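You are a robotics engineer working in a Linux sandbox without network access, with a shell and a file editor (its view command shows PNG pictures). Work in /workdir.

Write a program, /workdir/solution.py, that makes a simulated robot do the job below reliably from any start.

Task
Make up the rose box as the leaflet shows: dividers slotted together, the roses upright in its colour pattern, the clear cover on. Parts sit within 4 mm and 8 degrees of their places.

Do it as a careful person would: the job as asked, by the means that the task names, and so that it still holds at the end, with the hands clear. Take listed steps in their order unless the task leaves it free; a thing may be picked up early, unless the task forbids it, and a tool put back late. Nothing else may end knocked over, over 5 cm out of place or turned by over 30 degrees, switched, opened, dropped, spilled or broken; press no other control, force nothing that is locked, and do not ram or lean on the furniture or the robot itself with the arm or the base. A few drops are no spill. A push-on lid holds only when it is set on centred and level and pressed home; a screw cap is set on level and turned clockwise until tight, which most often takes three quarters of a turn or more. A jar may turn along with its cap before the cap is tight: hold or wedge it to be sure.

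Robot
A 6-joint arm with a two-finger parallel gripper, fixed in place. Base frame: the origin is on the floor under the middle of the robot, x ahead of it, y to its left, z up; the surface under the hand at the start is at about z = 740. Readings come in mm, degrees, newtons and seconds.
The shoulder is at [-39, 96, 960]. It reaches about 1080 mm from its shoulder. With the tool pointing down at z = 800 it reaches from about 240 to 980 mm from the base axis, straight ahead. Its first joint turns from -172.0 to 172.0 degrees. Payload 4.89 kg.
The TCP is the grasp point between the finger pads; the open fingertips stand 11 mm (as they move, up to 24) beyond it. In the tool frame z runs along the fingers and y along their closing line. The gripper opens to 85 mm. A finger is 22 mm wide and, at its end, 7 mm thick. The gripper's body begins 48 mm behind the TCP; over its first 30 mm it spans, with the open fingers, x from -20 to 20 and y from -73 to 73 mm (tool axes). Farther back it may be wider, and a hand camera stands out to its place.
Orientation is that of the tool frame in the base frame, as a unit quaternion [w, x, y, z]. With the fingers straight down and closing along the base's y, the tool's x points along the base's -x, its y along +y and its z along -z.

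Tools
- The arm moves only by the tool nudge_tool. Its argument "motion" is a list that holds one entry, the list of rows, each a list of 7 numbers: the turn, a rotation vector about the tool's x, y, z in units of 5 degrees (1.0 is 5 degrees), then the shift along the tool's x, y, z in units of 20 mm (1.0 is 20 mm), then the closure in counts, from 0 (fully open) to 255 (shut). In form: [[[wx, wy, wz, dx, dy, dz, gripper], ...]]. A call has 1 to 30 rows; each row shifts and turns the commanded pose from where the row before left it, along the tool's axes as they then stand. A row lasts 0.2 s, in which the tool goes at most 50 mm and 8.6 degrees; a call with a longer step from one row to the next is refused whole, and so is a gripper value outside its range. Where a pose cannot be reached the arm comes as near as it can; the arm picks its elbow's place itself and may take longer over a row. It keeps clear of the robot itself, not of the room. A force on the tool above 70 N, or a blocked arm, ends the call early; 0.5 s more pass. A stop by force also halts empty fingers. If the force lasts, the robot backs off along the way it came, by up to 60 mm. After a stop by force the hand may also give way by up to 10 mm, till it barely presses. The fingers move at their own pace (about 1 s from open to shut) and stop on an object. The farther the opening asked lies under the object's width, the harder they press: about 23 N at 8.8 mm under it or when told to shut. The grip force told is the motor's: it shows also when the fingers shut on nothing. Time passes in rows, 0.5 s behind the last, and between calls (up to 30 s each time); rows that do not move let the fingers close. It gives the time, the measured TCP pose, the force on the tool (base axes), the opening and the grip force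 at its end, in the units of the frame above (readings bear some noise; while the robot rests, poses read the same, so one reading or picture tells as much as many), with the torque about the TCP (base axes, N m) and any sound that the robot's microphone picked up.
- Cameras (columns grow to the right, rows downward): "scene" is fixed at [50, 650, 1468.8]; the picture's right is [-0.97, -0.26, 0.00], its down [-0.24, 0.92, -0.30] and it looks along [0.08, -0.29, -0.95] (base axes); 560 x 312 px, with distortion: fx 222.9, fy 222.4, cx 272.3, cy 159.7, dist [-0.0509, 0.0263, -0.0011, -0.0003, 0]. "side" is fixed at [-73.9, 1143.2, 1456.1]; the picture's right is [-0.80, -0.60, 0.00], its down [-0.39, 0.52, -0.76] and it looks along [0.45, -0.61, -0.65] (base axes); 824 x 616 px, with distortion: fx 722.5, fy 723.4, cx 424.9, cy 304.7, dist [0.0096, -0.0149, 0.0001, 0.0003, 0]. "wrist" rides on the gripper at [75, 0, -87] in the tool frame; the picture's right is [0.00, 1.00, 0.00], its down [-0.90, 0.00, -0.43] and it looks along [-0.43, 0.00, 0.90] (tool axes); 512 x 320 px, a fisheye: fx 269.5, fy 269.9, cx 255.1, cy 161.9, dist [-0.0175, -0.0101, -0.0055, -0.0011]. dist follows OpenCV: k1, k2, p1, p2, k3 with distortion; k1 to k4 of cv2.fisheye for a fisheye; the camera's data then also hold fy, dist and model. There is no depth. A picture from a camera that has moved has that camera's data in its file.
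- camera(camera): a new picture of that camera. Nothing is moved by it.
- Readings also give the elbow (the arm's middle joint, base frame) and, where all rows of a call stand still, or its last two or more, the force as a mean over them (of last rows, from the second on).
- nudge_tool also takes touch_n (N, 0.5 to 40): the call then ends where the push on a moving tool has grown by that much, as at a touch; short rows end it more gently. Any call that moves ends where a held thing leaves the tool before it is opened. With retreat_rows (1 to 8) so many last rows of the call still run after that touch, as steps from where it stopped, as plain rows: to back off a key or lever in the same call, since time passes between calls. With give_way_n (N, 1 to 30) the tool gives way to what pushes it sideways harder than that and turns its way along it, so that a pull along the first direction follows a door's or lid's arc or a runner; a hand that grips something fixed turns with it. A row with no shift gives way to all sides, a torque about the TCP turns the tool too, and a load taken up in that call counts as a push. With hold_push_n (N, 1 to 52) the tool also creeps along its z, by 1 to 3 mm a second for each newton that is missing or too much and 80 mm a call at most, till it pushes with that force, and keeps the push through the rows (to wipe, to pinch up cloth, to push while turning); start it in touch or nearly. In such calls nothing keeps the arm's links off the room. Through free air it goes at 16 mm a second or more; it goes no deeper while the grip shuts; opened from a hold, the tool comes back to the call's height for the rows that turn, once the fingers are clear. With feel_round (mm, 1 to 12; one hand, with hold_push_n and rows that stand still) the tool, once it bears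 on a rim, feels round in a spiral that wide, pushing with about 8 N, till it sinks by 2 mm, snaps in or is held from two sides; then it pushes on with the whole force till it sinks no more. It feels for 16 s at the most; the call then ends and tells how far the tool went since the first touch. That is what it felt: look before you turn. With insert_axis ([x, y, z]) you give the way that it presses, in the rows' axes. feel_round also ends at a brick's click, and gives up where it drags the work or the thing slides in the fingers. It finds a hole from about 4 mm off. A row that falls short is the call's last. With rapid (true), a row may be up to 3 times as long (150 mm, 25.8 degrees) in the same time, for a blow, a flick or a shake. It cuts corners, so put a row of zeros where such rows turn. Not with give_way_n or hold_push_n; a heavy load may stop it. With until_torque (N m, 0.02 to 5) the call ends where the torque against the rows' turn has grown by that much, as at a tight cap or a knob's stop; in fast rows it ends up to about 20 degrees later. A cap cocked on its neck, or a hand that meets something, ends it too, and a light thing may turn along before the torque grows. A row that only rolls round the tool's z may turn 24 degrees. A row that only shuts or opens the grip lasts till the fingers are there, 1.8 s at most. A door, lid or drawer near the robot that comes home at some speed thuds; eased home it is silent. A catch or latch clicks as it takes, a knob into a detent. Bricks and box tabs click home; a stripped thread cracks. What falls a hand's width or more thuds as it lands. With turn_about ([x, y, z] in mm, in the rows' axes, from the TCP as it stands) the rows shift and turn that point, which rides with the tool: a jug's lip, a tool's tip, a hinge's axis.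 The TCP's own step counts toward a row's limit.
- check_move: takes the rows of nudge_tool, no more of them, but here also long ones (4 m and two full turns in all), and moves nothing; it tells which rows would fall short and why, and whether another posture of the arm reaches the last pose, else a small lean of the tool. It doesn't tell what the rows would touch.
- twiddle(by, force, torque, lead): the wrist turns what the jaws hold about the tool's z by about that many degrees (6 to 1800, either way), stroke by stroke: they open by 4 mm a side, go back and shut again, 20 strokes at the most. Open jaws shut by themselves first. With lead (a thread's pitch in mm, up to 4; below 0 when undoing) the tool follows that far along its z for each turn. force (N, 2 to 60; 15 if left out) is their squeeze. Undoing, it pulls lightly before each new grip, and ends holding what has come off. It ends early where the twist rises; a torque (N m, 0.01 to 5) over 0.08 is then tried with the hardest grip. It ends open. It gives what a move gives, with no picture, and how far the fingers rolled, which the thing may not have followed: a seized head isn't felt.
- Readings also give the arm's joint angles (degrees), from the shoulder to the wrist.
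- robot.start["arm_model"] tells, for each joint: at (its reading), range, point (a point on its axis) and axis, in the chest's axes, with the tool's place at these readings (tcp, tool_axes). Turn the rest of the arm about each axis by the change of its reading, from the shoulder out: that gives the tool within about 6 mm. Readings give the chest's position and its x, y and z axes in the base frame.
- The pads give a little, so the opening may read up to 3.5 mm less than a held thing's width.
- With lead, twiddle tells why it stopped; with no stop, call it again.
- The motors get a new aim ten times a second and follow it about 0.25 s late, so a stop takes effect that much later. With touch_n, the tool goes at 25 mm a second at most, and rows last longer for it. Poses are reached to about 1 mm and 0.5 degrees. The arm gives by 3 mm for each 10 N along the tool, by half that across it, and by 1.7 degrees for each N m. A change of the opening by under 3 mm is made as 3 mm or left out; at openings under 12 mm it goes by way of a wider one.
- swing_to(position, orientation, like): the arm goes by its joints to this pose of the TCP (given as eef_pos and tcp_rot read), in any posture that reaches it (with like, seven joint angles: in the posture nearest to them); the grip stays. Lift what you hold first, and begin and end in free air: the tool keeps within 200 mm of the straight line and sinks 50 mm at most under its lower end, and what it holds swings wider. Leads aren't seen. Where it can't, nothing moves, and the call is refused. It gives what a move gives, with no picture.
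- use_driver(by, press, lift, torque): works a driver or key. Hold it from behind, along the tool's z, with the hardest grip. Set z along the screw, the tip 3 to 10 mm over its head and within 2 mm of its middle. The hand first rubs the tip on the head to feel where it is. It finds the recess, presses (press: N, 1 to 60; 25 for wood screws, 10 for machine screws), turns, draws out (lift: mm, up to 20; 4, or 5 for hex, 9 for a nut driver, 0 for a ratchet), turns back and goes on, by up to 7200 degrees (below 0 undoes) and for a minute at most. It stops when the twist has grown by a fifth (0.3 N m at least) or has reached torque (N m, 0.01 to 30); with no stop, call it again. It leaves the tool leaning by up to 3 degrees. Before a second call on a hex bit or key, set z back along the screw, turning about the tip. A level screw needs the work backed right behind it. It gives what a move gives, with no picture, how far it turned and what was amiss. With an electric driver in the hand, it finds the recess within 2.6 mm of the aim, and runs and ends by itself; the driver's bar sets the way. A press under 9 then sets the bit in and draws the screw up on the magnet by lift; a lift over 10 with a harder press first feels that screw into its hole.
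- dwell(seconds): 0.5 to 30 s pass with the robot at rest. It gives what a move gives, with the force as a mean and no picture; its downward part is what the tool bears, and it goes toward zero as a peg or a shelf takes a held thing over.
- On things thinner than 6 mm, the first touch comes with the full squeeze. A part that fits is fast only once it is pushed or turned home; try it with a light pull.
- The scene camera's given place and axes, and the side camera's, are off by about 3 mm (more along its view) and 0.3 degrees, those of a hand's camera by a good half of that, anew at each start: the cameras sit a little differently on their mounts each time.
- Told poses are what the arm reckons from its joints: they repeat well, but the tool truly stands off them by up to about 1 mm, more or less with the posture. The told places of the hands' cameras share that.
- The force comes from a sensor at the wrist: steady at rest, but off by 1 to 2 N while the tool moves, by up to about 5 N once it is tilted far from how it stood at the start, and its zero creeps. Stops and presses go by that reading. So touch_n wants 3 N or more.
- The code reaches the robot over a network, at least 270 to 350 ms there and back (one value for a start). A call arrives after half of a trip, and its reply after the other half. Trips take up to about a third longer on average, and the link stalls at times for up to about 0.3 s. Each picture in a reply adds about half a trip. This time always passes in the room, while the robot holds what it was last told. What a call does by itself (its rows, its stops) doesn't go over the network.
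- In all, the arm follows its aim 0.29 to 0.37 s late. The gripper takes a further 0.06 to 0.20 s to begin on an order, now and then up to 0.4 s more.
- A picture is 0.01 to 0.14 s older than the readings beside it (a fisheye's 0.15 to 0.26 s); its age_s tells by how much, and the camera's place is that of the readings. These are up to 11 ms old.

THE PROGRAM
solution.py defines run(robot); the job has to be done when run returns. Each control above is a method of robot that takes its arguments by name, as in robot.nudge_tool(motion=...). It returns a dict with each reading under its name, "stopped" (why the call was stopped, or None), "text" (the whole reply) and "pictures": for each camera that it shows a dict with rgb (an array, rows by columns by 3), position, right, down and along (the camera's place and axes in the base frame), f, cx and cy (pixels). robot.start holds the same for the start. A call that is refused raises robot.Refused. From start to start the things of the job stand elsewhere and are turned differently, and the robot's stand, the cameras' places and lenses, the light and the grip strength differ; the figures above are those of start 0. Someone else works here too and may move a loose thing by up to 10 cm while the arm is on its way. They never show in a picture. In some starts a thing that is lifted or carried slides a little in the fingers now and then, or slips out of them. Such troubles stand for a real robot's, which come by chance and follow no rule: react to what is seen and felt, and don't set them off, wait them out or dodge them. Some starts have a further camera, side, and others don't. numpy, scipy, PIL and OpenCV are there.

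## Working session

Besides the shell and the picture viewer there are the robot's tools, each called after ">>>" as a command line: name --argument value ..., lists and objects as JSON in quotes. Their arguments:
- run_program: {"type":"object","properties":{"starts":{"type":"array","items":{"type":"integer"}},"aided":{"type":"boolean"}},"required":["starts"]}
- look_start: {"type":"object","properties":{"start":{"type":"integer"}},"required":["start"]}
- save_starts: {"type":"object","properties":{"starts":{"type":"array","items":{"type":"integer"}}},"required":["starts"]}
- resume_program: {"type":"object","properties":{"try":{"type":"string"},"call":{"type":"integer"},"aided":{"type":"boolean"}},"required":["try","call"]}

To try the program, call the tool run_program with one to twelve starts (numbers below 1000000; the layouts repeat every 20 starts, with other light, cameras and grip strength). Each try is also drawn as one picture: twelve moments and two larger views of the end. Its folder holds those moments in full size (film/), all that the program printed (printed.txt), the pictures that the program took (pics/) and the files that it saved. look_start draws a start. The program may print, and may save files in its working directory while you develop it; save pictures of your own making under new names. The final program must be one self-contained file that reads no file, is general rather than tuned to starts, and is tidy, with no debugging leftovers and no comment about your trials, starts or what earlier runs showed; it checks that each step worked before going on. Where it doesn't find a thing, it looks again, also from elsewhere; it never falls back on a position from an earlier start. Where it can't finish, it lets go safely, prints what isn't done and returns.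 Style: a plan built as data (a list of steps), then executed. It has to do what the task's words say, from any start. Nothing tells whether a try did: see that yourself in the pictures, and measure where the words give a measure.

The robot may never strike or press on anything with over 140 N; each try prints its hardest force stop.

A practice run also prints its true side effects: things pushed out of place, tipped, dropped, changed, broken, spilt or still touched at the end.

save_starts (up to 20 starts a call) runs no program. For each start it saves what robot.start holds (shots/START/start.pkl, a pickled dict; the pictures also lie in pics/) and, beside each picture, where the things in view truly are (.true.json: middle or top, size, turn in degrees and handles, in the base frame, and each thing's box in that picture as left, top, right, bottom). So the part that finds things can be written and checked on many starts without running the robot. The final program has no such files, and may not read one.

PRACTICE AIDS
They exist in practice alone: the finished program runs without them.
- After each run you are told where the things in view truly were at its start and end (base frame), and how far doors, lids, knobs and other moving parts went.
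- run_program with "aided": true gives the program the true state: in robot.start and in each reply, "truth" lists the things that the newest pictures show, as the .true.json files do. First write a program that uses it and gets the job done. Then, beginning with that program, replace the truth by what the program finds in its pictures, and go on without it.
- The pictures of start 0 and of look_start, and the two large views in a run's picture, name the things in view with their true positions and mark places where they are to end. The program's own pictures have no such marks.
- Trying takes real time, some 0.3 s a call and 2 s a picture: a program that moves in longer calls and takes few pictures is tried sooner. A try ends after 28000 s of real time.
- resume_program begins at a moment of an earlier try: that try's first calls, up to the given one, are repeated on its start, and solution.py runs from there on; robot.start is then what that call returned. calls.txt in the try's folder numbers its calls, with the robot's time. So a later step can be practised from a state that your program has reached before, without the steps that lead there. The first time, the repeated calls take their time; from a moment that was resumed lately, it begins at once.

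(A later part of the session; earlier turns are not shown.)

```bash
cd /workdir && sed -n 420,448p src/2_see.py && sed -n 1,430p src/3_job.py
```

```text
    points = grid.at(MAT + COVER_HEIGHT)
    yellow = np.max([view.sample(is_yellow(view) * view.clear, points) for view in views], 0)

    def cross(along, across):
        off_arms = [np.abs(side) + 99 * (np.abs(length) > limit)
                    for length, side, limit in ((along, across, COVER_HALF[0]), (across, along, COVER_HALF[1]))]
        off = np.minimum(*off_arms)
        bow = (np.abs(along) < BOW / 2) & (np.abs(across) < KNOT / 2 + 2)
        return np.where(bow | (off < RIBBON / 2), 1.0, -0.5 * ((off > 20) & (off < 30)))

    score, place = grid.best_match(yellow, 130, cross, np.arange(0, 180, 3.0))
    return place if score > 0.3 else None


def match_cover(views, guess):
    """Roughly the pose of the cover's top about a guess, however it is tilted, or None."""
    votes = [blurred((2.0 * is_yellow(view) - 1) * view.clear, 1.5) for view in views]
    pose, _, share = match_shape(views, votes, ribbon_shape(), guess, [12, 12, 20, 10, 10, 6])
    note("   cover match", share)
    return pose if share > 0.3 else None


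def fit_cover(views, guess):
    """The pose of the middle of the cover's top, within some mm of a guess, or None."""
    images = [np.where(view.clear > view.outline(guess, BOW_BLOCK), yellowness(view), np.nan) for view in views]
    values, support = fit_bands(views, images, lambda v: ribbon_bands(guess.varied(v)), np.zeros(6), RIBBON,
                                (6, 3, 2), [4, 4, 4, 2, 2, 2])
    note("   cover fit", values, support)
    return guess.varied(values) if min(support[:2].sum(), support[2:4].sum()) >= 6 else None


# ---------------------------------------------------------------- the job

DIVIDER_BITE, DIVIDER_LEAD = 15.0, 80.0     # the grip's depth, and its distance from the near end
ROSE_OPEN, ROSE_GRIP = 52.0, 40.0           # paper roses bear only a light squeeze
ROSE_OPENINGS = (41.0, ROSE_OPEN)
ROSE_BITES = ((5, 5), (4, 1), (1, 4), (1, 1), (1.5, -1.5))  # how far the tips pass the head's middle, at taking and at placing
NUDGES = (0, 0.9, -0.9, 1.8, -1.8, 0.4, -0.4, 2.7, -2.7)    # sideways tries at a slot

Held = namedtuple("Held", "origin opening check")


def rose_obstacle(head):
    return Obstacle(Place(*head[:2], 0), (0, 0), HEAD_RADIUS + 1, head[2] + 17)


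def level_obstacle(z):
    return Obstacle(Place(0, 0, 0), (1e4, 1e4), 0, z)


def rose_pose(head, axes, bite):
    """The pose that has a rose's head between the pads, `bite` short of the fingertips."""
    return Pose(head - axes[:, 2] * (tip_length(ROSE_GRIP) - bite), axes)


def divider_pose(place, length, top, lean=0.0):
    """The pose that has an upright divider between the pads."""
    axes = attitude(place.yaw, lean)
    tip = place.at(DIVIDER_LEAD - length / 2, 0, top - DIVIDER_BITE)
    return Pose(tip - axes[:, 2] * tip_length(DIVIDER_THICKNESS), axes)


class Job:
    """What is known of the work place, and the things that can be done there."""

    def __init__(self, robot):
        self.robot, self.arm = robot, Arm(robot, self.holds)
        self.mount, self.tint, self.generator = np.zeros(6), 1.0, np.random.default_rng(0)
        self.bench = self.box = self.cover = None
        self.views, self.dividers, self.roses, self.stale = [], [], [], True
        self.filled = set()             # the cells that have their rose
        self.held = None                # the part in the hand
        self.rack_grasp = None          # the pose in which the latest divider was picked up
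        self.cover_spot = None          # where the cover stood before it was lifted
        self.vain = None                # the way of righting a divider that was last tried in vain
        self.firmer = False             # whether the latest rose stayed behind when it was lifted

    # ---- looking

    def look(self):
        picture = self.robot.camera(camera="wrist")["pictures"]["wrist"]
        return View(picture, self.mount, self.arm.pose, self.arm.width, self.tint)

    def look_from(self, pose, z=TRAVEL):
        if not self.held:
            self.arm.opening = WIDEST
        self.arm.travel(self.arm.within_reach(pose), z)
        return self.look()

    def look_down_on(self, point, z):
        """A view from straight above a point, or from as near to that as the arm gets."""
        outward = self.arm.outward(point)
        poses = [camera_pose(np.array([*point[:2], z]), outward + by) for by in (0, 60, 100, 140)]
        return self.look_from(next(filter(self.arm.reaches, poses), poses[-1]), z)

    def box_candidates(self):
        """Points at which the box may be, from ever further looks."""
        arm = self.arm
        if self.box:
            yield self.box.at()[:2]
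        else:
            yield from spot_box([View(picture) for picture in self.robot.start["pictures"].values()], arm.base)[:3]
        ahead = arm.outward(arm.pose.position)
        for by in (0, 50, -50, 100, -100):
            heading = np.clip(ahead + by, -130, 130)
            view = self.look_from(Pose(arm.base * [1, 1, 0] + 380 * direction(heading) + (SURVEY + 50) * UP,
                                       attitude(heading, 20)), SURVEY)
            scene = View(self.robot.camera(camera="scene")["pictures"]["scene"])
            yield from spot_box([view, scene], arm.base)[:2]

    def search_for_box(self):
        for point in self.box_candidates():
            pose = camera_pose(np.array([*point, SURVEY]), self.arm.outward(point))
            view = self.look_from(pose.moved(-110 * direction(pose.heading)), SURVEY)
            fit = fit_mount([view], search_box(view, point))
            if fit:
                return fit[0].facing(self.box.yaw if self.box else self.arm.easier(fit[0], fit[0].yaw + 90) + 90)
        raise Setback("the box isn't to be seen")

    def find_box(self):
        """Find the box, and use its rim to learn how the hand's camera sits on its mount."""
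        box = self.search_for_box()
        views = [self.look_from(Pose(box.at(z=z), attitude(box.yaw - 90 + by)), z)
                 for by, z in ((-90, 900), (0, 900), (90, 900), (0, 850))]
        fit = fit_mount(views, box)
        if not fit:
            raise Setback("the box's rim doesn't show in all views")
        (self.box, self.mount), self.tint = fit, measure_tint(views)
        self.bench = self.box
        note("box", self.box, "mount", self.mount)

    def measure_box(self, viewpoint, z):
        """Measure the box anew from the pose `viewpoint()`, and give that view."""
        for _ in range(4):
            view = self.look_from(viewpoint(), z)
            box = fit_box(view, self.box)
            note("  box", box)
            if box:
                self.box, shift = box, apart(box, self.box)
                if shift < 3:
                    return view
            elif self.held:
                break
            else:
                self.box = self.search_for_box()
        raise Setback("the box isn't where it was")

    def look_into_box(self, along=0.0, across=50.0):
        return self.measure_box(lambda: camera_pose(self.box.at(0.7 * along, across + 30, TRAVEL), self.box.yaw - 90),
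                                TRAVEL - 20)

    def in_box(self, point, margin=0.0):
        return bool(np.all(np.abs(self.box.local(point)) < np.add(RIM_HALF, margin)))

    def on_bench(self, point):
        """Whether a point lies before the leaflet, which stands behind the box."""
        return self.bench.local(point)[1] > BACK

    def loose_dividers(self, view):
        return [blob for blob in spot_dividers(view) if self.on_bench(blob.place) and not self.in_box(blob.place, 20)
                and not (self.cover and np.all(np.abs(self.cover.local(blob.place)) < np.add(COVER_HALF, 10)))]

    def survey(self, wide=False):
        """Look over the work place along the box's long axis and note where the parts are."""
        if self.views:
            self.look_into_box()
        spots = [(along, 80) for along in (-330, -150, 30, 210, 390)]
        if wide:
            spots += [(570, 80), *((along, -50) for along in (540, 380, 220, 60, -100, -260, -420)), (-510, 80),
                      *((along, 190) for along in (-330, -150, 30, 210, 390))]
        self.views, self.dividers, self.roses, self.stale = [], [], [], False
        for spot in spots:
            point = self.bench.at(*spot, SURVEY)
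            heading = self.arm.easier(point, self.bench.yaw)
            self.views.append(self.look_from(Pose(point + 15 * direction(heading), attitude(heading)), SURVEY))
        seen = [(apart(rose.head, view.position), rose) for view in self.views for rose in spot_roses(view)
                if self.on_bench(rose.head)]
        for _, rose in sorted(seen, key=lambda entry: entry[0]):
            if all(apart(rose.head, other.head) > 32 for other in self.roses):
                self.roses.append(rose)
        self.cover = search_cover(self.views, self.box, 650)
        blobs = [blob for view in self.views for blob in self.loose_dividers(view)]
        for blob in sorted(blobs, key=lambda blob: 2 * blob.width - blob.length):
            if all(apart(blob.place, other) > 70 for other in self.dividers):
                self.dividers.append(blob.place)
        note("survey", self.dividers, self.cover, len(self.roses), [(r.colour[0], r.head[:2].round()) for r in self.roses])

    def searching(self, find):
        """The result of `find()`, with a new and then a wider survey as long as it gives none."""
        for wide in (False, True) if self.stale else (None, False, True):
            if wide is not None:
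                self.survey(wide)
            found = find()
            if found:
                return found
        raise Setback("the part isn't to be seen")

    def obstacles(self, but=None, level=FLOOR + DIVIDER_HEIGHT):
        """All that stands on the table, but for the rose whose head is at `but`; the box is full up to `level`."""
        a, b = RIM_HALF
        things = [Obstacle(self.box, RIM_HALF, 0, level), Obstacle(self.bench.shifted(0, LEAFLET - 100), (250, 100), 0, 1e4)]
        things += [Obstacle(self.box.shifted(side * a, 0), (0, b), WALL + 2.5, RIM) for side in (-1, 1)]
        things += [Obstacle(self.box.shifted(0, side * b), (a, 0), WALL + 2.5, RIM) for side in (-1, 1)]
        heads = [rose.head for rose in self.roses] + [self.box.at(*cell, FLOOR + HEAD_HEIGHT) for cell in self.filled]
        things += [rose_obstacle(head) for head in heads if but is None or apart(head, but) > 28]
        if self.cover:
            things += [Obstacle(self.cover, COVER_HALF, 2, MAT + COVER_HEIGHT)]
        return things

    def free_place(self, length, obstacles):
        """A bare stretch of the mat, well away from everything, at which the arm moves freely."""
        grid = Grid(self.box, 600, 5.0)
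        points = grid.at(MAT)
        bare = np.max([view.sample(is_mat(view) * view.clear, points) for view in self.views], 0) > 0.5
        room = grid.cell * cv2.distanceTransform(cv2.morphologyEx(np.uint8(bare), cv2.MORPH_CLOSE, np.ones((3, 3))), cv2.DIST_L2, 3)
        room = np.minimum(2 * room, np.min([obstacle.distance(points) for obstacle in obstacles], 0))
        strain = 0.2 * np.maximum(np.abs(np.linalg.norm(grid.xy - self.arm.base[:2], axis=-1) - 620) - 100, 0)
        strain += 0.2 * np.maximum(np.abs(self.box.local(points)[..., 0] - 100) - 280, 0)
        options = []
        for yaw in self.box.yaw + np.arange(0, 180, 15):
            along, across = grid.stencil(length / 2 + 5, yaw)
            least = cv2.erode(room, np.uint8((np.abs(along) < length / 2 + 3) & (np.abs(across) < 3)))
            merit = np.minimum(least, 70) + 3 * np.minimum(least, 25) - strain
            options.append((merit.max(), Place(*grid.xy.reshape(-1, 2)[merit.argmax()], yaw)))
        note("  free", max(options))
        return max(options)[1]

    # ---- handling

    def take(self, pose, opening, grip, check):
        """Go down to a pose from just above it and shut to `grip`; `check()` tells whether the part is held."""
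        if self.arm.move(pose, 5, touch=4):
            raise Setback("the fingers met something on the way down")
        self.held = Held(pose, opening, check)
        self.arm.shut(grip)

    def holds(self):
        return bool(self.held and self.held.check())

    def check_hold(self):
        if not self.holds():
            raise Setback("the part isn't in the fingers")

    def let_go(self):
        self.arm.set_opening(self.held.opening)
        self.held = None
        self.arm.move(self.arm.within_reach(self.arm.aim.moved(40 * UP)), 14)

    def recover(self):
        """Put back what the hand still holds and get it clear."""
        arm, self.stale = self.arm, True
        for _ in range(3):
            try:
                if self.holds():
                    arm.rise(arm.aim.position[2] + 40, 10)
                    arm.travel(arm.within_reach(self.held.origin.moved(65 * UP)), COVER_TRAVEL, 25)
                    arm.move(self.held.origin, 4, touch=5)
                if self.held:
                    self.let_go()
                return arm.rise(TRAVEL)
            except Setback:
                continue

    # ---- the dividers

    def measure_divider(self, near, length):
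        """The place of an upright divider of this length about `near`, seen along its plane, or None."""
        top = MAT + DIVIDER_HEIGHT
        for aside in (0, 40, -80, 0, 0):
            near = near.facing(self.arm.outward(near))
            view = self.look_from(camera_pose(near.at(-100, 0, TRAVEL + 10), near.yaw))
            blobs = self.loose_dividers(view)
            note("  blobs", blobs)
            if not blobs:
                return None
            fitting = [blob.place for blob in blobs if abs(blob.length - length) < 14 and blob.width < 22]
            if not fitting:
                near = max(blobs, key=lambda blob: blob.length).place.shifted(0, aside)
                continue
            near = min(fitting, key=lambda place: apart(place, near)).facing(view.pose.heading)
            if abs(near.local(view.position)[1]) < 30 and abs(wrap(near.yaw - view.pose.heading)) < 4:
                line = fit_top_edge(view, near, top, (8 - length / 2, length / 2 - 30), 5)
                place = line and fit_near_end(view, line, length, top, 8)
                if place and abs(place.local(view.position)[1]) < 8:
                    self.dividers = [place] + [other for other in self.dividers if apart(other, place) > 30]
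                    return place
                near = place or near
        return None

    def find_divider(self, length):
        return next(filter(None, (self.measure_divider(near, length) for near in self.dividers)), None)

    def slot_divider(self, length, along, across):
        """See to it that a divider stands in its slot, down on the floor of the box."""
        def slot():
            place = self.box.shifted(along, across, 0 if length == LONG else 90)
            return place.facing(self.arm.outward(place))

        top = FLOOR + DIVIDER_HEIGHT
        if not fit_top_edge(self.look_into_box(along, across), slot(), top, (-60, 60), 4):
            self.move_divider(self.searching(lambda: self.find_divider(length)), length, slot)
        proud = self.press_home(slot(), top)
        if proud > 2.5:
            self.take_divider(divider_pose(slot(), length, top + proud))
            self.held = self.held._replace(origin=self.rack_grasp)
        if abs(proud) > 2.5:
            raise Setback("the divider isn't down in its slot")

    def take_divider(self, grasp):
        arm = self.arm
        arm.opening = 16
        arm.travel(grasp.moved(30 * UP), TRAVEL - 20)
        self.take(grasp, 16, 0, lambda: 1.2 < arm.width < 5)
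        self.check_hold()

    def move_divider(self, place, length, slot):
        """Take the divider at `place`, measure it in the hand and slot it in at `slot()`."""
        arm, top = self.arm, MAT + DIVIDER_HEIGHT
        note("divider", place)
        lean = next((lean for lean in (0, 8, 16)
                     if arm.reaches(*(divider_pose(where, length, top + 60, lean) for where in (place, slot())))), 24)
        self.take_divider(divider_pose(place, length, top, lean))
        grasp = self.rack_grasp = arm.pose
        arm.move(arm.aim.moved(35 * UP), 10)
        arm.travel(arm.within_reach(grasp.along_with(place.pose(top), slot()._replace(yaw=place.yaw).pose(top + 70))), TRAVEL - 20)
        view = self.measure_box(lambda: grasp.along_with(place.pose(top), slot().shifted(-12).pose(top + 70)), TRAVEL - 20)
        self.check_hold()
        carried = place.pose(top).along_with(grasp, view.pose)
        held, top = carried.place, carried.position[2]
        line = fit_top_edge(view, held, top, (4 - length / 2, DIVIDER_LEAD - 22 - length / 2), 3)
        measured = line and fit_near_end(view, line, length, top, 7)
        note("  held", held, measured)
        if not measured:
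            raise Setback("the divider has shifted in the hand")
        measured = measured.shifted(-length / 2, 0, (held.yaw - measured.yaw) / 2).shifted(length / 2)
        self.insert(view.pose.along_with(measured.pose(top), slot().pose(FLOOR + DIVIDER_HEIGHT)), slot(), length)
        box = fit_box(self.look(), self.box, walls=2)
        note("  seated in", box)
        if not box:
            raise Setback("the box isn't where it was")
        self.let_go()

    def insert(self, seat, slot, length):
        """Dip the near end into the box and slide it up to its wall, then feel each end into its slot."""
        arm, corner, side = self.arm, slot.at(-length / 2, 0, FLOOR), direction(slot.yaw + 90)
        mouth = FLOOR + SLOT_DEPTH[length]

        def pose(z, rise=0.0, near=0.0, far=0.0, gap=0.0):
            """The near end's foot at height `z`, the far end `rise` higher, each so far to the side."""
            tilted = seat.turned(-side, np.degrees(rise / length), corner)
            swung = tilted.turned(UP, np.degrees((far - near) / length), corner)
            return swung.moved(gap * direction(slot.yaw) + near * side + (z - FLOOR) * UP)

        arm.move(pose(RIM + 6, 20, gap=5), 20)
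        if arm.move(pose(RIM - 6, 20, gap=5), 3, touch=4):
            raise Setback("the divider met the rim")
        arm.move(pose(RIM - 6, 14, gap=-0.8), 1.5, touch=6)
        for near in NUDGES:
            arm.move(pose(RIM - 6, 0, near, near, -0.4), 3, touch=5)
            if not arm.move(pose(mouth - 7, 10, near, near, 0.2), 3, touch=3.5) and abs(arm.force[2]) < 4:
                break
        else:
            raise Setback("the divider's near end doesn't find its slot")
        for far in np.add(near, NUDGES):
            if far != near:
                arm.move(pose(mouth - 7, 12, near, far, 0.2), 4)
            arm.move(pose(FLOOR - 2, 0, near, far), 3, touch=5)
            note("  insert", near, far, arm.pose.position - seat.position, arm.force)
            if arm.pose.position[2] < seat.position[2] + 5:
                return
        raise Setback("the divider's far end doesn't find its slot")

    def press_home(self, place, top):
        """Press with the shut fingertips, and give how far above `top` they meet the part."""
        arm = self.arm
        for lean in (0, 8, 16, 24):
            axes = attitude(place.yaw, lean)
            pose = Pose(place.at(z=top + 11 * np.sin(np.radians(lean))) - tip_length(0) * axes[:, 2], axes)
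            if arm.reaches(pose):
                break
        arm.opening = 0
        arm.travel(arm.within_reach(pose.moved(32 * UP)), arm.aim.position[2])
        arm.move(pose.moved(-5 * UP), 5, touch=6)
        proud = arm.pose.position[2] - pose.position[2]
        note("  pressed", proud)
        arm.move(arm.aim.moved(30 * UP), 15)
        return proud

    # ---- fallen dividers

    def right_dividers(self):
        """After a setback, stand any divider that has fallen upright on the mat."""
        for _ in range(8):
            if not self.stale:
                return
            plates = self.find_plates()
            fallen = sorted((plate for plate in plates if not self.stands_well(plate)), key=lambda plate: plate.pose.axes[2, 2])
            note("plates", [(p.length, self.box.local(p.pose.position), p.pose.position[2], p.pose.axes[2]) for p in fallen], len(plates))
            if fallen:
                self.right_one(fallen, plates)
                self.stale = True
        raise Setback("the fallen divider doesn't come to stand")

    def find_plates(self):
        """All dividers, however they lie, from views all round."""
        self.survey()
        box = self.box
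        views = [self.look_from(camera_pose(box.at(along, across, TRAVEL) - back * direction(box.yaw + by), box.yaw + by))
                 for by, across, back in ((0, -50, 80), (-90, 60, 0), (180, -50, 80), (90, -130, 0))
                 for along in (300, 150, 0, -150)[::-1 if by % 180 else 1]]
        plates = spot_plates(views, box, self.generator)
        self.roses = [rose for rose in self.roses if rose.colour != "white" or all(
            plate.distance(np.array([*rose.head[:2], plate.pose.position[2]])) > 15 for plate in plates)]
        lone = [plate.pose.place for plate in plates
                if all(other is plate or apart(other.pose.position, plate.pose.position) > 60 for other in plates)]
        self.dividers = [place for place in lone if not self.in_box(place)] + self.dividers
        return plates

    def stands_well(self, plate):
        position = plate.pose.position
        return plate.upright and (not self.in_box(position, 20) or any(
            length == plate.length and apart(position, self.box.at(*slot)) < 9 for _, length, *slot in DIVIDERS))

    def right_one(self, fallen, plates):
        """Bring one of the fallen plates a step nearer to standing, in another way than the one that failed last."""
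        actions = sorted((self.stand_divider, self.lay_on_corner, self.drag_divider), key=lambda action: action == self.vain)
        for plate in fallen:
            for self.vain in actions:
                if self.vain(plate, self.obstacles(level=MAT - 20) + [other for other in plates if other is not plate]):
                    self.vain = None
                    return
        raise Setback("the fallen divider can't be got at")

    def best_grasp(self, options, obstacles):
        """Of the options (cost, pose, opening, ...), one that costs little and leaves the hand room, or None."""
        best = (np.inf, None)
        for cost, pose, opening, *rest in sorted(options, key=lambda option: option[0]):
            before = pose.moved(-30 * pose.axes[:, 2])
            if cost < best[0] and pose.axes[2, 2] < -0.45 and self.arm.reaches(pose, before, pose.moved(40 * UP)):
                room = clearances(pose, (opening,), obstacles).min()
                cost += 4 * max(8 - room, 0) + self.generator.uniform(0, 4)
                if room > 2.5 and cost < best[0] and clearances(before, (opening,), obstacles).min() > 2.5:
                    best = cost, (pose, opening, *rest)
        return best[1]

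    def grasp_by_faces(self, plate, obstacles):
        """A pose over a plate's top edge, the opening for it, and the pose to which the shutting fingers tip the plate."""
        options, end = [], plate.length / 2 - 10
        for tip in range(0, 41, 10):
            tipped = max((plate.pose.turned(plate.pose.axes[:, 0], angle, plate.pose.at([0, 0, -DIVIDER_HEIGHT / 2]))
                          for angle in (tip, -tip)), key=lambda pose: pose.axes[2, 2])
            opening, bite = 18 + 2 * DIVIDER_HEIGHT * np.sin(np.radians(tip)), 13 + tip / 5
            for along in np.linspace(-end, end, 21):
                for heading, lean in ((heading, lean) for heading in (0, 180) for lean in (-15, 0, 15, 30)):
                    axes = tipped.axes @ attitude(heading, lean)
                    pose = Pose(tipped.at([along, 0, DIVIDER_HEIGHT / 2 - bite]) - axes[:, 2] * tip_length(DIVIDER_THICKNESS), axes)
                    slant = np.degrees(np.arccos(np.clip(-axes[2, 2], -1, 1)))
                    options.append((0.5 * slant + 0.6 * tip + 0.3 * abs(lean) + abs(along) / 8, pose, opening, tipped))
        return self.best_grasp(options, obstacles + [level_obstacle(MAT), Obstacle(self.box, RIM_HALF, 0, FLOOR)])
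```

```bash
cd /workdir && sed -n 430,863p src/3_job.py
```

```text
        return self.best_grasp(options, obstacles + [level_obstacle(MAT), Obstacle(self.box, RIM_HALF, 0, FLOOR)])

    def stand_divider(self, plate, obstacles):
        """Take a plate by its faces and stand it on the mat. Tells whether there was a way to."""
        arm, way = self.arm, self.grasp_by_faces(plate, obstacles)
        if not way:
            return False
        grasp, opening, tipped = way
        place, along = self.free_place(plate.length, obstacles + self.obstacles()), (grasp.position - tipped.position) @ tipped.axes[:, 0]
        goals = [grasp.along_with(tipped, place.shifted(by=by).pose(MAT + DIVIDER_HEIGHT / 2).varied([0, 0, 0, 0, -along / 40, 0]))
                 for by in (0, 180)]
        goal = arm.within_reach(max(goals, key=lambda goal: (arm.reaches(goal), -abs(arm.posture(goal)[1]))))
        note("  stand", along, opening, np.degrees(np.arccos(-grasp.axes[2, 2])), place)
        arm.opening = opening
        arm.travel(grasp.moved(-30 * grasp.axes[:, 2]))
        self.take(grasp, 20, 0, lambda: 1.2 < arm.width < 5)
        self.check_hold()
        arm.move(arm.within_reach(arm.aim.moved(40 * UP)), 8)
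        arm.travel(arm.within_reach(goal.moved(25 * UP)), COVER_TRAVEL, 25)
        arm.move(goal.moved(-14 * UP), 3, touch=7)
        self.let_go()
        return True

    def lay_on_corner(self, plate, obstacles):
        """Take a flat plate by its edges and lay it over a corner of the box, where its faces can be gripped."""
        arm, opening = self.arm, DIVIDER_HEIGHT + 9
        face = plate.pose.varied([0, 0, 0, -90 * np.sign(plate.pose.axes[2, 1]), 0, 0])
        slope = np.degrees(np.arctan2(face.axes[2, 1], face.axes[2, 2]))
        face, options = face.varied([0, 0, 0, -slope / 2, 0, 0]), []
        depth = 4.5 + DIVIDER_HEIGHT / 2 * abs(np.sin(np.radians(slope / 2)))
        for along in np.linspace(-0.45, 0.45, 19) * plate.length if abs(slope) < 50 else ():
            for heading, lean in ((heading, lean) for heading in (0, 180) for lean in (0, 12, 24)):
                axes = face.axes @ attitude(heading, lean)
                pose = Pose(face.at([along, 0, -depth]) - axes[:, 2] * tip_length(DIVIDER_HEIGHT), axes)
                options.append((lean + abs(along) / 4 + abs(arm.posture(pose)[1]) / 30, pose, opening))
        way = self.best_grasp(options, obstacles)
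        if not way:
            return False
        grasp, goals = way[0], []
        for a, b in ((1, 1), (-1, 1), (1, -1), (-1, -1)):
            corner = self.box.shifted(a * RIM_HALF[0], b * RIM_HALF[1], bearing([a, b])).shifted(-26)
            normal, outward = np.sign(plate.pose.axes[2, 1]) * UP, direction(corner.yaw)
            laid = Plate(Pose(corner.at(z=RIM + 1.5), np.stack([np.cross(normal, outward), normal, outward], 1)), plate.length)
            goal, onward = grasp.along_with(plate.pose, laid.pose), self.grasp_by_faces(laid, obstacles)
            outline = laid.pose.moved(4 * UP).at(block_points(laid.block, 8))
            if onward and arm.reaches(goal, goal.moved(30 * UP)) and min(thing.distance(outline).min() for thing in obstacles) > 2:
                goals.append((onward[0].axes[2, 2], a, b, goal))
        note("  corners", [goal[:3] for goal in goals])
        if not goals:
            return False
        goal = min(goals)[-1]
        arm.opening = opening
        arm.travel(grasp.moved(-30 * grasp.axes[:, 2]))
        if arm.move(grasp, 2.5, touch=3):
            grasp = arm.pose.moved(1.2 * UP)
        self.take(grasp, opening, DIVIDER_HEIGHT - 5, lambda: abs(arm.width - DIVIDER_HEIGHT) < 3)
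        self.check_hold()
        arm.move(arm.within_reach(arm.aim.moved(40 * UP)), 8)
        arm.travel(goal.moved(20 * UP), TRAVEL, 25)
        arm.move(goal.moved(-2 * UP), 2.5, touch=3)
        self.let_go()
        return True

    def drag_divider(self, plate, obstacles):
        """Put the fingertips on a plate that can't be gripped and drag it to where it has more room."""
        arm, place, points = self.arm, plate.pose.place, plate.pose.at(block_points(plate.block, 6))

        def crowding(shift):
            room = [np.min([thing.distance(points + part * shift) for thing in obstacles], 0) for part in (0.3, 0.65, 1)]
            goal = plate.pose.position + shift
            astray = max(abs(self.box.local(goal)[1] - 20) - 140, 0) + max(apart(goal, arm.base) - 780, 0)
            return np.mean(np.maximum(12 - np.array(room), 0) ** 3) + astray / 2 + self.generator.uniform(0, 2)

        shift = min((length * direction(place.yaw + by) for by, length in ((0, 38), (180, 38), (90, 18), (-90, 18))), key=crowding)
        options = []
        for along, up in ((along, up) for along in (0, -20, 20, -45, 45) for up in (0, -8, 8)):
            for heading, lean in ((place.yaw + by, lean) for by in (0, 180) for lean in (0, 20)):
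                axes = attitude(heading, lean)
                pose = Pose(plate.pose.at([along, 0, up]) + (1.5 + lean / 5) * UP - axes[:, 2] * tip_length(0), axes)
                if arm.reaches(pose.moved(shift)) and clearances(pose.moved(shift), (0,), obstacles).min() > 1:
                    options.append((lean + abs(along) / 5 + abs(up) / 2 + abs(arm.posture(pose)[1]) / 30, pose, 0))
        way = self.best_grasp(options, obstacles)
        if not way:
            return False
        pose, arm.opening = way
        note("  drag", pose.position, self.box.local(self.box.at() + shift))
        arm.travel(pose.moved(35 * UP))
        arm.move(pose.moved(-6 * UP), 3, touch=3)
        arm.drag(shift, 4)
        arm.rise(TRAVEL, 15)
        return True

    # ---- the roses

    def rose_grip(self, head, lean, bite, obstacles):
        """The reachable pose at an upright rose that leaves the fingers the most room, or None."""
        arm, best = self.arm, (-np.inf, None)
        for by in range(0, 360, 15):
            pose = rose_pose(head, attitude(self.box.yaw + by, lean), bite)
            if arm.reaches(pose, pose.moved(45 * UP)):
                room = clearances(pose, ROSE_OPENINGS, obstacles)
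                merit = np.minimum(room, 9).sum() - abs(wrap(pose.heading - arm.outward(head))) / 150
                if room.min() > 1.5 and merit > best[0]:
                    best = merit, pose
        return best[1]

    def measure_rose(self, guess):
        """Measure a rose from above and from aside; None if none of its colour is there."""
        for _ in range(3):
            above = self.look_down_on(guess.head, TRAVEL - 25)
            seen = spot_roses(above)
            self.roses = [rose for rose in self.roses if apart(rose.head, guess.head) > 30
                          and all(apart(rose.head, other.head) > 30 for other in seen)]
            self.roses += [rose for rose in seen if self.on_bench(rose.head) and not self.in_filled_cell(rose.head)]
            like = [rose for rose in self.roses if rose.colour == guess.colour
                    and any(rose is other for other in seen) and apart(rose.head, guess.head) < 120]
            if not like:
                return None
            rose = min(like, key=lambda rose: apart(rose.head, guess.head))
            if apart(rose.head, guess.head) < 20:
                aside = self.look_from(above.pose.moved(-60 * direction(above.pose.heading)), TRAVEL - 25)
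                second = fit_head(aside, rose.colour, rose.head)
                if second is not None:
                    head, miss = cross_sights([above, aside], [rose.head, second])
                    note("  rose", rose.colour, rose.head, head, miss)
                    if miss < 2 and TABLE + 12 < head[2] < RIM + 50:
                        return Rose(rose.colour, head, fit_axis([above, aside], head))
            guess = rose
        return None

    def in_filled_cell(self, point):
        return any(apart(point, self.box.at(*cell)) < 20 for cell in self.filled)

    def find_rose(self, colour):
        """A loose rose of this colour; one that has fallen into the box goes first."""
        tried = []
        while True:
            guesses = [rose for rose in self.roses if rose.colour == colour and not self.in_filled_cell(rose.head)
                       and all(apart(rose.head, point) > 20 for point in tried)]
            if not guesses:
                return None
            guess = min(guesses, key=lambda rose: apart(rose.head, self.box))
            tried.append(guess.head)
            rose = self.measure_rose(guess)
            if rose:
                return rose

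    def take_rose(self, rose, pose):
        arm, in_hand = self.arm, (rose.head - pose.position) @ pose.axes

        def check():
            view = self.look()
            return heart(view, is_petal(view, rose.colour), view.pose.at(in_hand)) > 0.8

        arm.opening = ROSE_OPEN
        arm.travel(pose.moved(38 * UP), TRAVEL - 25)
        self.take(pose, ROSE_OPEN - 2, ROSE_GRIP - 2 * self.firmer, check)
        self.roses = [other for other in self.roses if apart(other.head, rose.head) > 28]
        self.firmer = True
        arm.move(arm.within_reach(arm.aim.moved(45 * UP)), 15)
        self.check_hold()
        self.firmer = False

    def put_rose(self, colour, pose, head):
        """Set the held rose down, which the given pose brings with its head to `head`."""
        arm = self.arm
        arm.travel(pose.moved(62 * UP), TRAVEL - 20)
        self.check_hold()
        arm.move(pose.moved(12 * UP), 5, touch=3.5) or arm.move(pose.moved(-0.5 * UP), 3, touch=3.5)
        note("  put", arm.pose.position - pose.position, arm.width)
        if arm.pose.position[2] > pose.position[2] + 14:
            raise Setback("the rose met something on the way down")
        self.let_go()
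        self.roses.append(Rose(colour, head, UP))

    def stand_up(self, rose):
        """Stand a fallen rose on a free spot; one that is hard to get at is first laid down there."""
        arm, azimuth = self.arm, bearing(rose.axis)
        others, tilt = self.obstacles(rose.head), np.degrees(np.arccos(rose.axis[2]))
        spot = self.free_place(0, self.obstacles()).at(z=MAT)
        ground = [level_obstacle(max(rose.head[2] - HEAD_HEIGHT, TABLE if rose.head[2] < MAT + 17 else MAT))]

        def usable(pose, obstacles):
            return (arm.reaches(pose, pose.moved(45 * UP)) and pose.axes[2, 2] < -0.6
                    and clearances(pose, ROSE_OPENINGS, obstacles).min() > 2)

        grasps = [rose_pose(rose.head, attitude(azimuth + by + flip, lean), 8)
                  for by in (0, 15, -15, 30, -30, 50, -50) for flip in (180, 0) for lean in range(-45, 46, 5)]
        grasps = [pose for pose in grasps if usable(pose, others + ground)]
        note("  stand up", azimuth, tilt, len(grasps))
        for end_tilt, height in ((0, HEAD_HEIGHT), (LYING_TILT, HEAD_RADIUS + 0.5)):
            head = spot + height * UP
            spins = range(0, 360, 20) if end_tilt == 0 else [arm.outward(spot) + 180 + by - azimuth for by in (0, 30, -30)]
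            ways = [(grasp, grasp.turned(direction(azimuth - 90), tilt - end_tilt, rose.head)
                     .turned(UP, spin, rose.head).moved(head - rose.head)) for grasp in grasps for spin in spins]
            ways.sort(key=lambda way: max(way[0].axes[2, 2], way[1].axes[2, 2]) + abs(way[1].axes[2, 1])
                      + abs(arm.posture(way[1])[1]) / 2000)
            for grasp, goal in ways:
                if usable(goal, others + [level_obstacle(MAT)]):
                    self.take_rose(rose, grasp)
                    arm.rise(TRAVEL)
                    self.put_rose(rose.colour, goal, head)
                    return
        raise Setback("the fallen rose can't be got at")

    def set_rose(self, colour, along, across):
        """See to it that a rose of this colour stands in the middle of a cell."""
        cell = (along, across)
        self.filled.discard(cell)
        for _ in range(8):
            view = self.look_into_box(*cell)
            middle = self.box.at(*cell, FLOOR + HEAD_HEIGHT)
            rose = fit_in_cell(view, middle)
            note("  in cell", cell, rose and (rose.colour, self.box.local(rose.head) - cell))
            if rose and rose.colour == colour and apart(rose.head, middle) < 2.7:
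                self.roses = [other for other in self.roses if apart(other.head, middle) > 28]
                return self.filled.add(cell)
            rose = (self.measure_rose(rose) or rose) if rose else self.searching(lambda: self.find_rose(colour))
            if rose.axis[2] < 0.97 or rose.colour != colour:
                self.stand_up(rose)
            else:
                self.move_rose(rose, cell)
        raise Setback("the rose doesn't get into its place")

    def move_rose(self, rose, cell):
        def target():
            return self.box.at(*cell, FLOOR + HEAD_HEIGHT)

        rest = min((TABLE, FLOOR if self.in_box(rose.head) else MAT), key=lambda z: abs(z + HEAD_HEIGHT - rose.head[2]))
        head = np.array([*rose.head[:2], np.clip(rest + HEAD_HEIGHT, rose.head[2] - 3, rose.head[2] + 3)])
        for lean, bites in [(lean, bites) for lean in (0, 8, 16, 24, 32) for bites in ROSE_BITES]:
            source, goal = (self.rose_grip(point, lean, bite, self.obstacles(head))
                            for point, bite in zip((head, target()), bites))
            if source and goal:
                break
        else:
            raise Setback("there is no way to grip the rose")
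        note("  grip", lean, bites, source.heading, goal.heading)
        self.take_rose(rose._replace(head=head), source)
        box = self.box
        view = self.look_from(goal.moved(65 * UP), TRAVEL - 20)
        seen = fit_box(view, box, walls=2)
        note("  hover", seen and (apart(seen, box), seen.yaw - box.yaw))
        if not seen or apart(seen, box) > 1.5:
            self.check_hold()
            self.look_into_box(cell[0])
        self.put_rose(rose.colour, goal.along_with(box.pose(), self.box.pose()), target())

    # ---- the cover

    def find_cover(self):
        """The pose of the cover's top, seen from two sides, or None."""
        guess = self.cover
        if not guess:
            return None
        outward = self.arm.outward(guess)
        views = [self.look_from(camera_pose(guess.at(z=SURVEY - 20) - 70 * direction(outward + by), outward + by), SURVEY - 20)
                 for by in (90, -90)]
        self.cover = search_cover(views, guess, 270)
        rough = self.cover and match_cover(views, self.cover.pose(MAT + COVER_HEIGHT + 8))
        cover = rough and fit_cover(views, rough)
        note("cover", self.cover, cover and (cover.place, cover.position[2], np.degrees(cover.axes[:2, 2])))
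        if not cover or apart(cover.position, guess) > 50:
            return None
        self.cover = cover.place
        return cover

    def cover_grasp(self, cover, across=False, lean=0, back=0.0, skew=0.0):
        """A pose at the bow, which is gripped across its width or else over its length."""
        place = cover.place
        heading = self.arm.easier(place, place.yaw + (90 if across else 0))
        axes = attitude(heading - skew * np.sign(wrap(heading - self.arm.outward(place))), lean)
        tip = tip_length(BOW if across else KNOT)
        position = cover.position - back * direction(heading) - axes[:, 2] * (tip - 8)
        position[2] = cover.position[2] + 3.5 + tip * np.cos(np.radians(lean)) + 11 * np.sin(np.radians(lean))
        return Pose(position, axes).along_with(cover.level, cover)

    def cover_way(self, *covers):
        """The most upright way to grip the cover that the arm can keep at and above all these poses."""
        ways = sorted(((across, lean) for lean in range(0, 46, 5) for across in (False, True)),
                      key=lambda way: way[1] + 25 * way[0])
        return next((way for way in ways
                     if self.arm.reaches(*(self.cover_grasp(cover.moved(30 * UP), *way) for cover in covers))), None)

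    def take_cover(self, cover, way):
        arm, width, pose = self.arm, BOW if way[0] else KNOT, self.cover_grasp(cover, *way)
        arm.opening = opening = min(width + 30, WIDEST)
        arm.travel(pose.moved(30 * UP), max(TRAVEL, cover.position[2] + 70))
        self.take(pose, opening, 0, lambda: abs(arm.width - width) < 8)
        self.check_hold()

    def gap_to_box(self, cover):
        rim = np.array([point for band in rim_lines(self.box) for point in np.linspace(band.start, band.end, 12)])
        return Obstacle(cover, COVER_HALF, 0, 1e4).distance(rim).min()

    def uncover_box(self):
        """Take the cover off again where it has dropped onto the box."""
        if not self.cover_spot:
            return
        cover = self.searching(self.find_cover)
        if self.gap_to_box(cover.place) < 2:
            way = self.cover_way(cover, self.cover_spot)
            if not way:
                raise Setback("the cover is out of reach")
            self.take_cover(cover, way)
            goal = self.cover_grasp(self.cover_spot, *way)
            self.arm.rise(COVER_TRAVEL, 8)
            self.arm.travel(self.arm.within_reach(goal.moved(25 * UP)), COVER_TRAVEL, 25)
            self.check_hold()
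            self.arm.move(goal.moved(-4 * UP), 4, touch=5)
            self.let_go()
            self.cover = self.cover_spot.place

    def put_cover_on(self):
        """Put the cover on, and see that it sits down on the box."""
        for _ in range(5):
            cover = self.searching(self.find_cover)
            way = self.cover_way(cover, self.box.pose(RIM + COVER_HEIGHT))
            note("  way", way)
            if way:
                break
            self.draw_cover_near(cover)
        else:
            raise Setback("the cover doesn't come within reach")
        self.cover_spot = self.cover_spot or cover
        self.move_cover(cover, way)
        cover = self.searching(self.find_cover)
        if apart(cover.position, self.box) > 10 or abs(cover.position[2] - FLOOR - COVER_HEIGHT) > 3:
            raise Setback("the cover doesn't sit on the box")

    def move_cover(self, cover, way):
        """Take the cover by its bow, measure it in the hand and feel it down over the box."""
        arm, (across, lean) = self.arm, way
        self.take_cover(cover, way)
        grasp = arm.pose
        arm.move(arm.within_reach(arm.aim.moved(25 * UP)), 8)
        above = self.cover_grasp(self.box.pose(COVER_TRAVEL - 30), *way)
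        back = ((16 if across else 45) + 2.2 * lean) * (lean < 30)
        view = self.look_from(above.moved(-back * direction(above.heading)), above.position[2])
        self.check_hold()
        box = fit_box(view, self.box, walls=2)
        held = fit_cover([view], cover.along_with(grasp, view.pose))
        note("  held", box, self.box, held and held.position - cover.along_with(grasp, view.pose).position)
        if not box:
            raise Setback("the box isn't where it was")
        if not held:
            raise Setback("the cover has shifted in the hand")
        self.box = box
        seat = view.pose.along_with(held, box.facing(held.place.yaw).pose(FLOOR + COVER_HEIGHT))
        arm.move(seat.moved((held.position[2] - FLOOR - COVER_HEIGHT) * UP), 15)
        for radius, angle in [(0, 0)] + [(radius, angle) for radius in (2, 4) for angle in (0, 180, 90, 270, 45, 225, 135, 315)]:
            aside = seat.moved(radius * direction(box.yaw + angle))
            arm.move(aside.moved((RIM - FLOOR + 6) * UP), 5, touch=6)
            arm.move(aside.moved(-3 * UP), 3, touch=7)
            note("  lowered", radius, angle, arm.pose.position - seat.position, arm.force)
            if arm.pose.position[2] < seat.position[2] + 8:
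                self.let_go()
                self.cover = box
                return
        raise Setback("the cover doesn't go down over the box")

    def draw_cover_near(self, cover):
        """Take the near end of the bow of a far cover and set the cover down a little nearer."""
        arm, place = self.arm, cover.place
        ways = [(across, lean, 0 if across else 24, skew)
                for skew in (0, 8, 16, 24) for lean in (35, 45) for across in (False, True)]
        way = next((way for way in ways if arm.reaches(self.cover_grasp(cover.moved(15 * UP), *way))), None)
        note("  draw near", way)
        if not way:
            raise Setback("the cover is out of reach")
        self.take_cover(cover, way)
        outward = arm.outward(place)
        spin = np.clip(wrap(outward - arm.aim.heading), -25, 25)
        goals = [Place(*(place.at() - 70 * direction(outward + by))[:2], place.yaw + part * spin)
                 for by in (0, 20, -20, 40, -40) for part in (1, 0)]
        goal = max(goals, key=lambda goal: min(self.gap_to_box(goal), 30))
        arm.move(arm.aim.along_with(place.pose(), goal.pose(2)), 6, touch=20)
        self.let_go()
        self.cover = goal

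    def withdraw(self):
        self.recover()
        self.arm.rise(SURVEY)


# ---------------------------------------------------------------- the plan

Step = namedtuple("Step", "stage name action arguments", defaults=[()])
HALF = PITCH / 2
DIVIDERS = [("long", LONG, 0, -HALF), ("long", LONG, 0, HALF),
            ("short", SHORT, 0, 0), ("short", SHORT, -PITCH, 0), ("short", SHORT, PITCH, 0)]
ROSES = [("white", -HALF, 0), ("white", HALF, 0),
         ("pink", -HALF, -PITCH), ("pink", -3 * HALF, 0), ("pink", HALF, -PITCH),
         ("pink", -HALF, PITCH), ("pink", 3 * HALF, 0), ("pink", HALF, PITCH),
         ("red", -3 * HALF, -PITCH), ("red", -3 * HALF, PITCH), ("red", 3 * HALF, -PITCH), ("red", 3 * HALF, PITCH)]
PLAN = [
    Step("start", "find the box", Job.find_box),
    Step("start", "find the parts", Job.survey),
    Step("dividers", "stand fallen dividers up", Job.right_dividers),
    *(Step("dividers", f"slot in a {name} divider", Job.slot_divider, slot) for name, *slot in DIVIDERS),
    *(Step("roses", f"set a {rose[0]} rose", Job.set_rose, rose) for rose in ROSES),
    Step("cover", "keep the box open", Job.uncover_box),
    *(Step("cover", f"check a {rose[0]} rose", Job.set_rose, rose) for rose in ROSES),
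    Step("cover", "put the cover on", Job.put_cover_on),
]
ATTEMPTS = 5


def carry_out(job, plan):
    """Work through the plan, and go over a stage again after a setback. Gives the steps that are left."""
    index, setbacks, stages = 0, Counter(), [step.stage for step in plan]
    while index < len(plan):
        step = plan[index]
        try:
            note("STEP", step.name, step.arguments)
            step.action(job, *step.arguments)
            index += 1
        except Setback as setback:
            note("SETBACK", setback)
            print(f"{step.name}: {setback}"[:120])
            job.recover()
            setbacks[index] += 1
            if setbacks[index] == ATTEMPTS:
                break
            index = stages.index(step.stage)
    return plan[index:]


def run(robot):
    job = Job(robot)
    left = carry_out(job, PLAN)
    job.withdraw()
    if left:
        print("Not done:", "; ".join(step.name for step in left)[:100])
```

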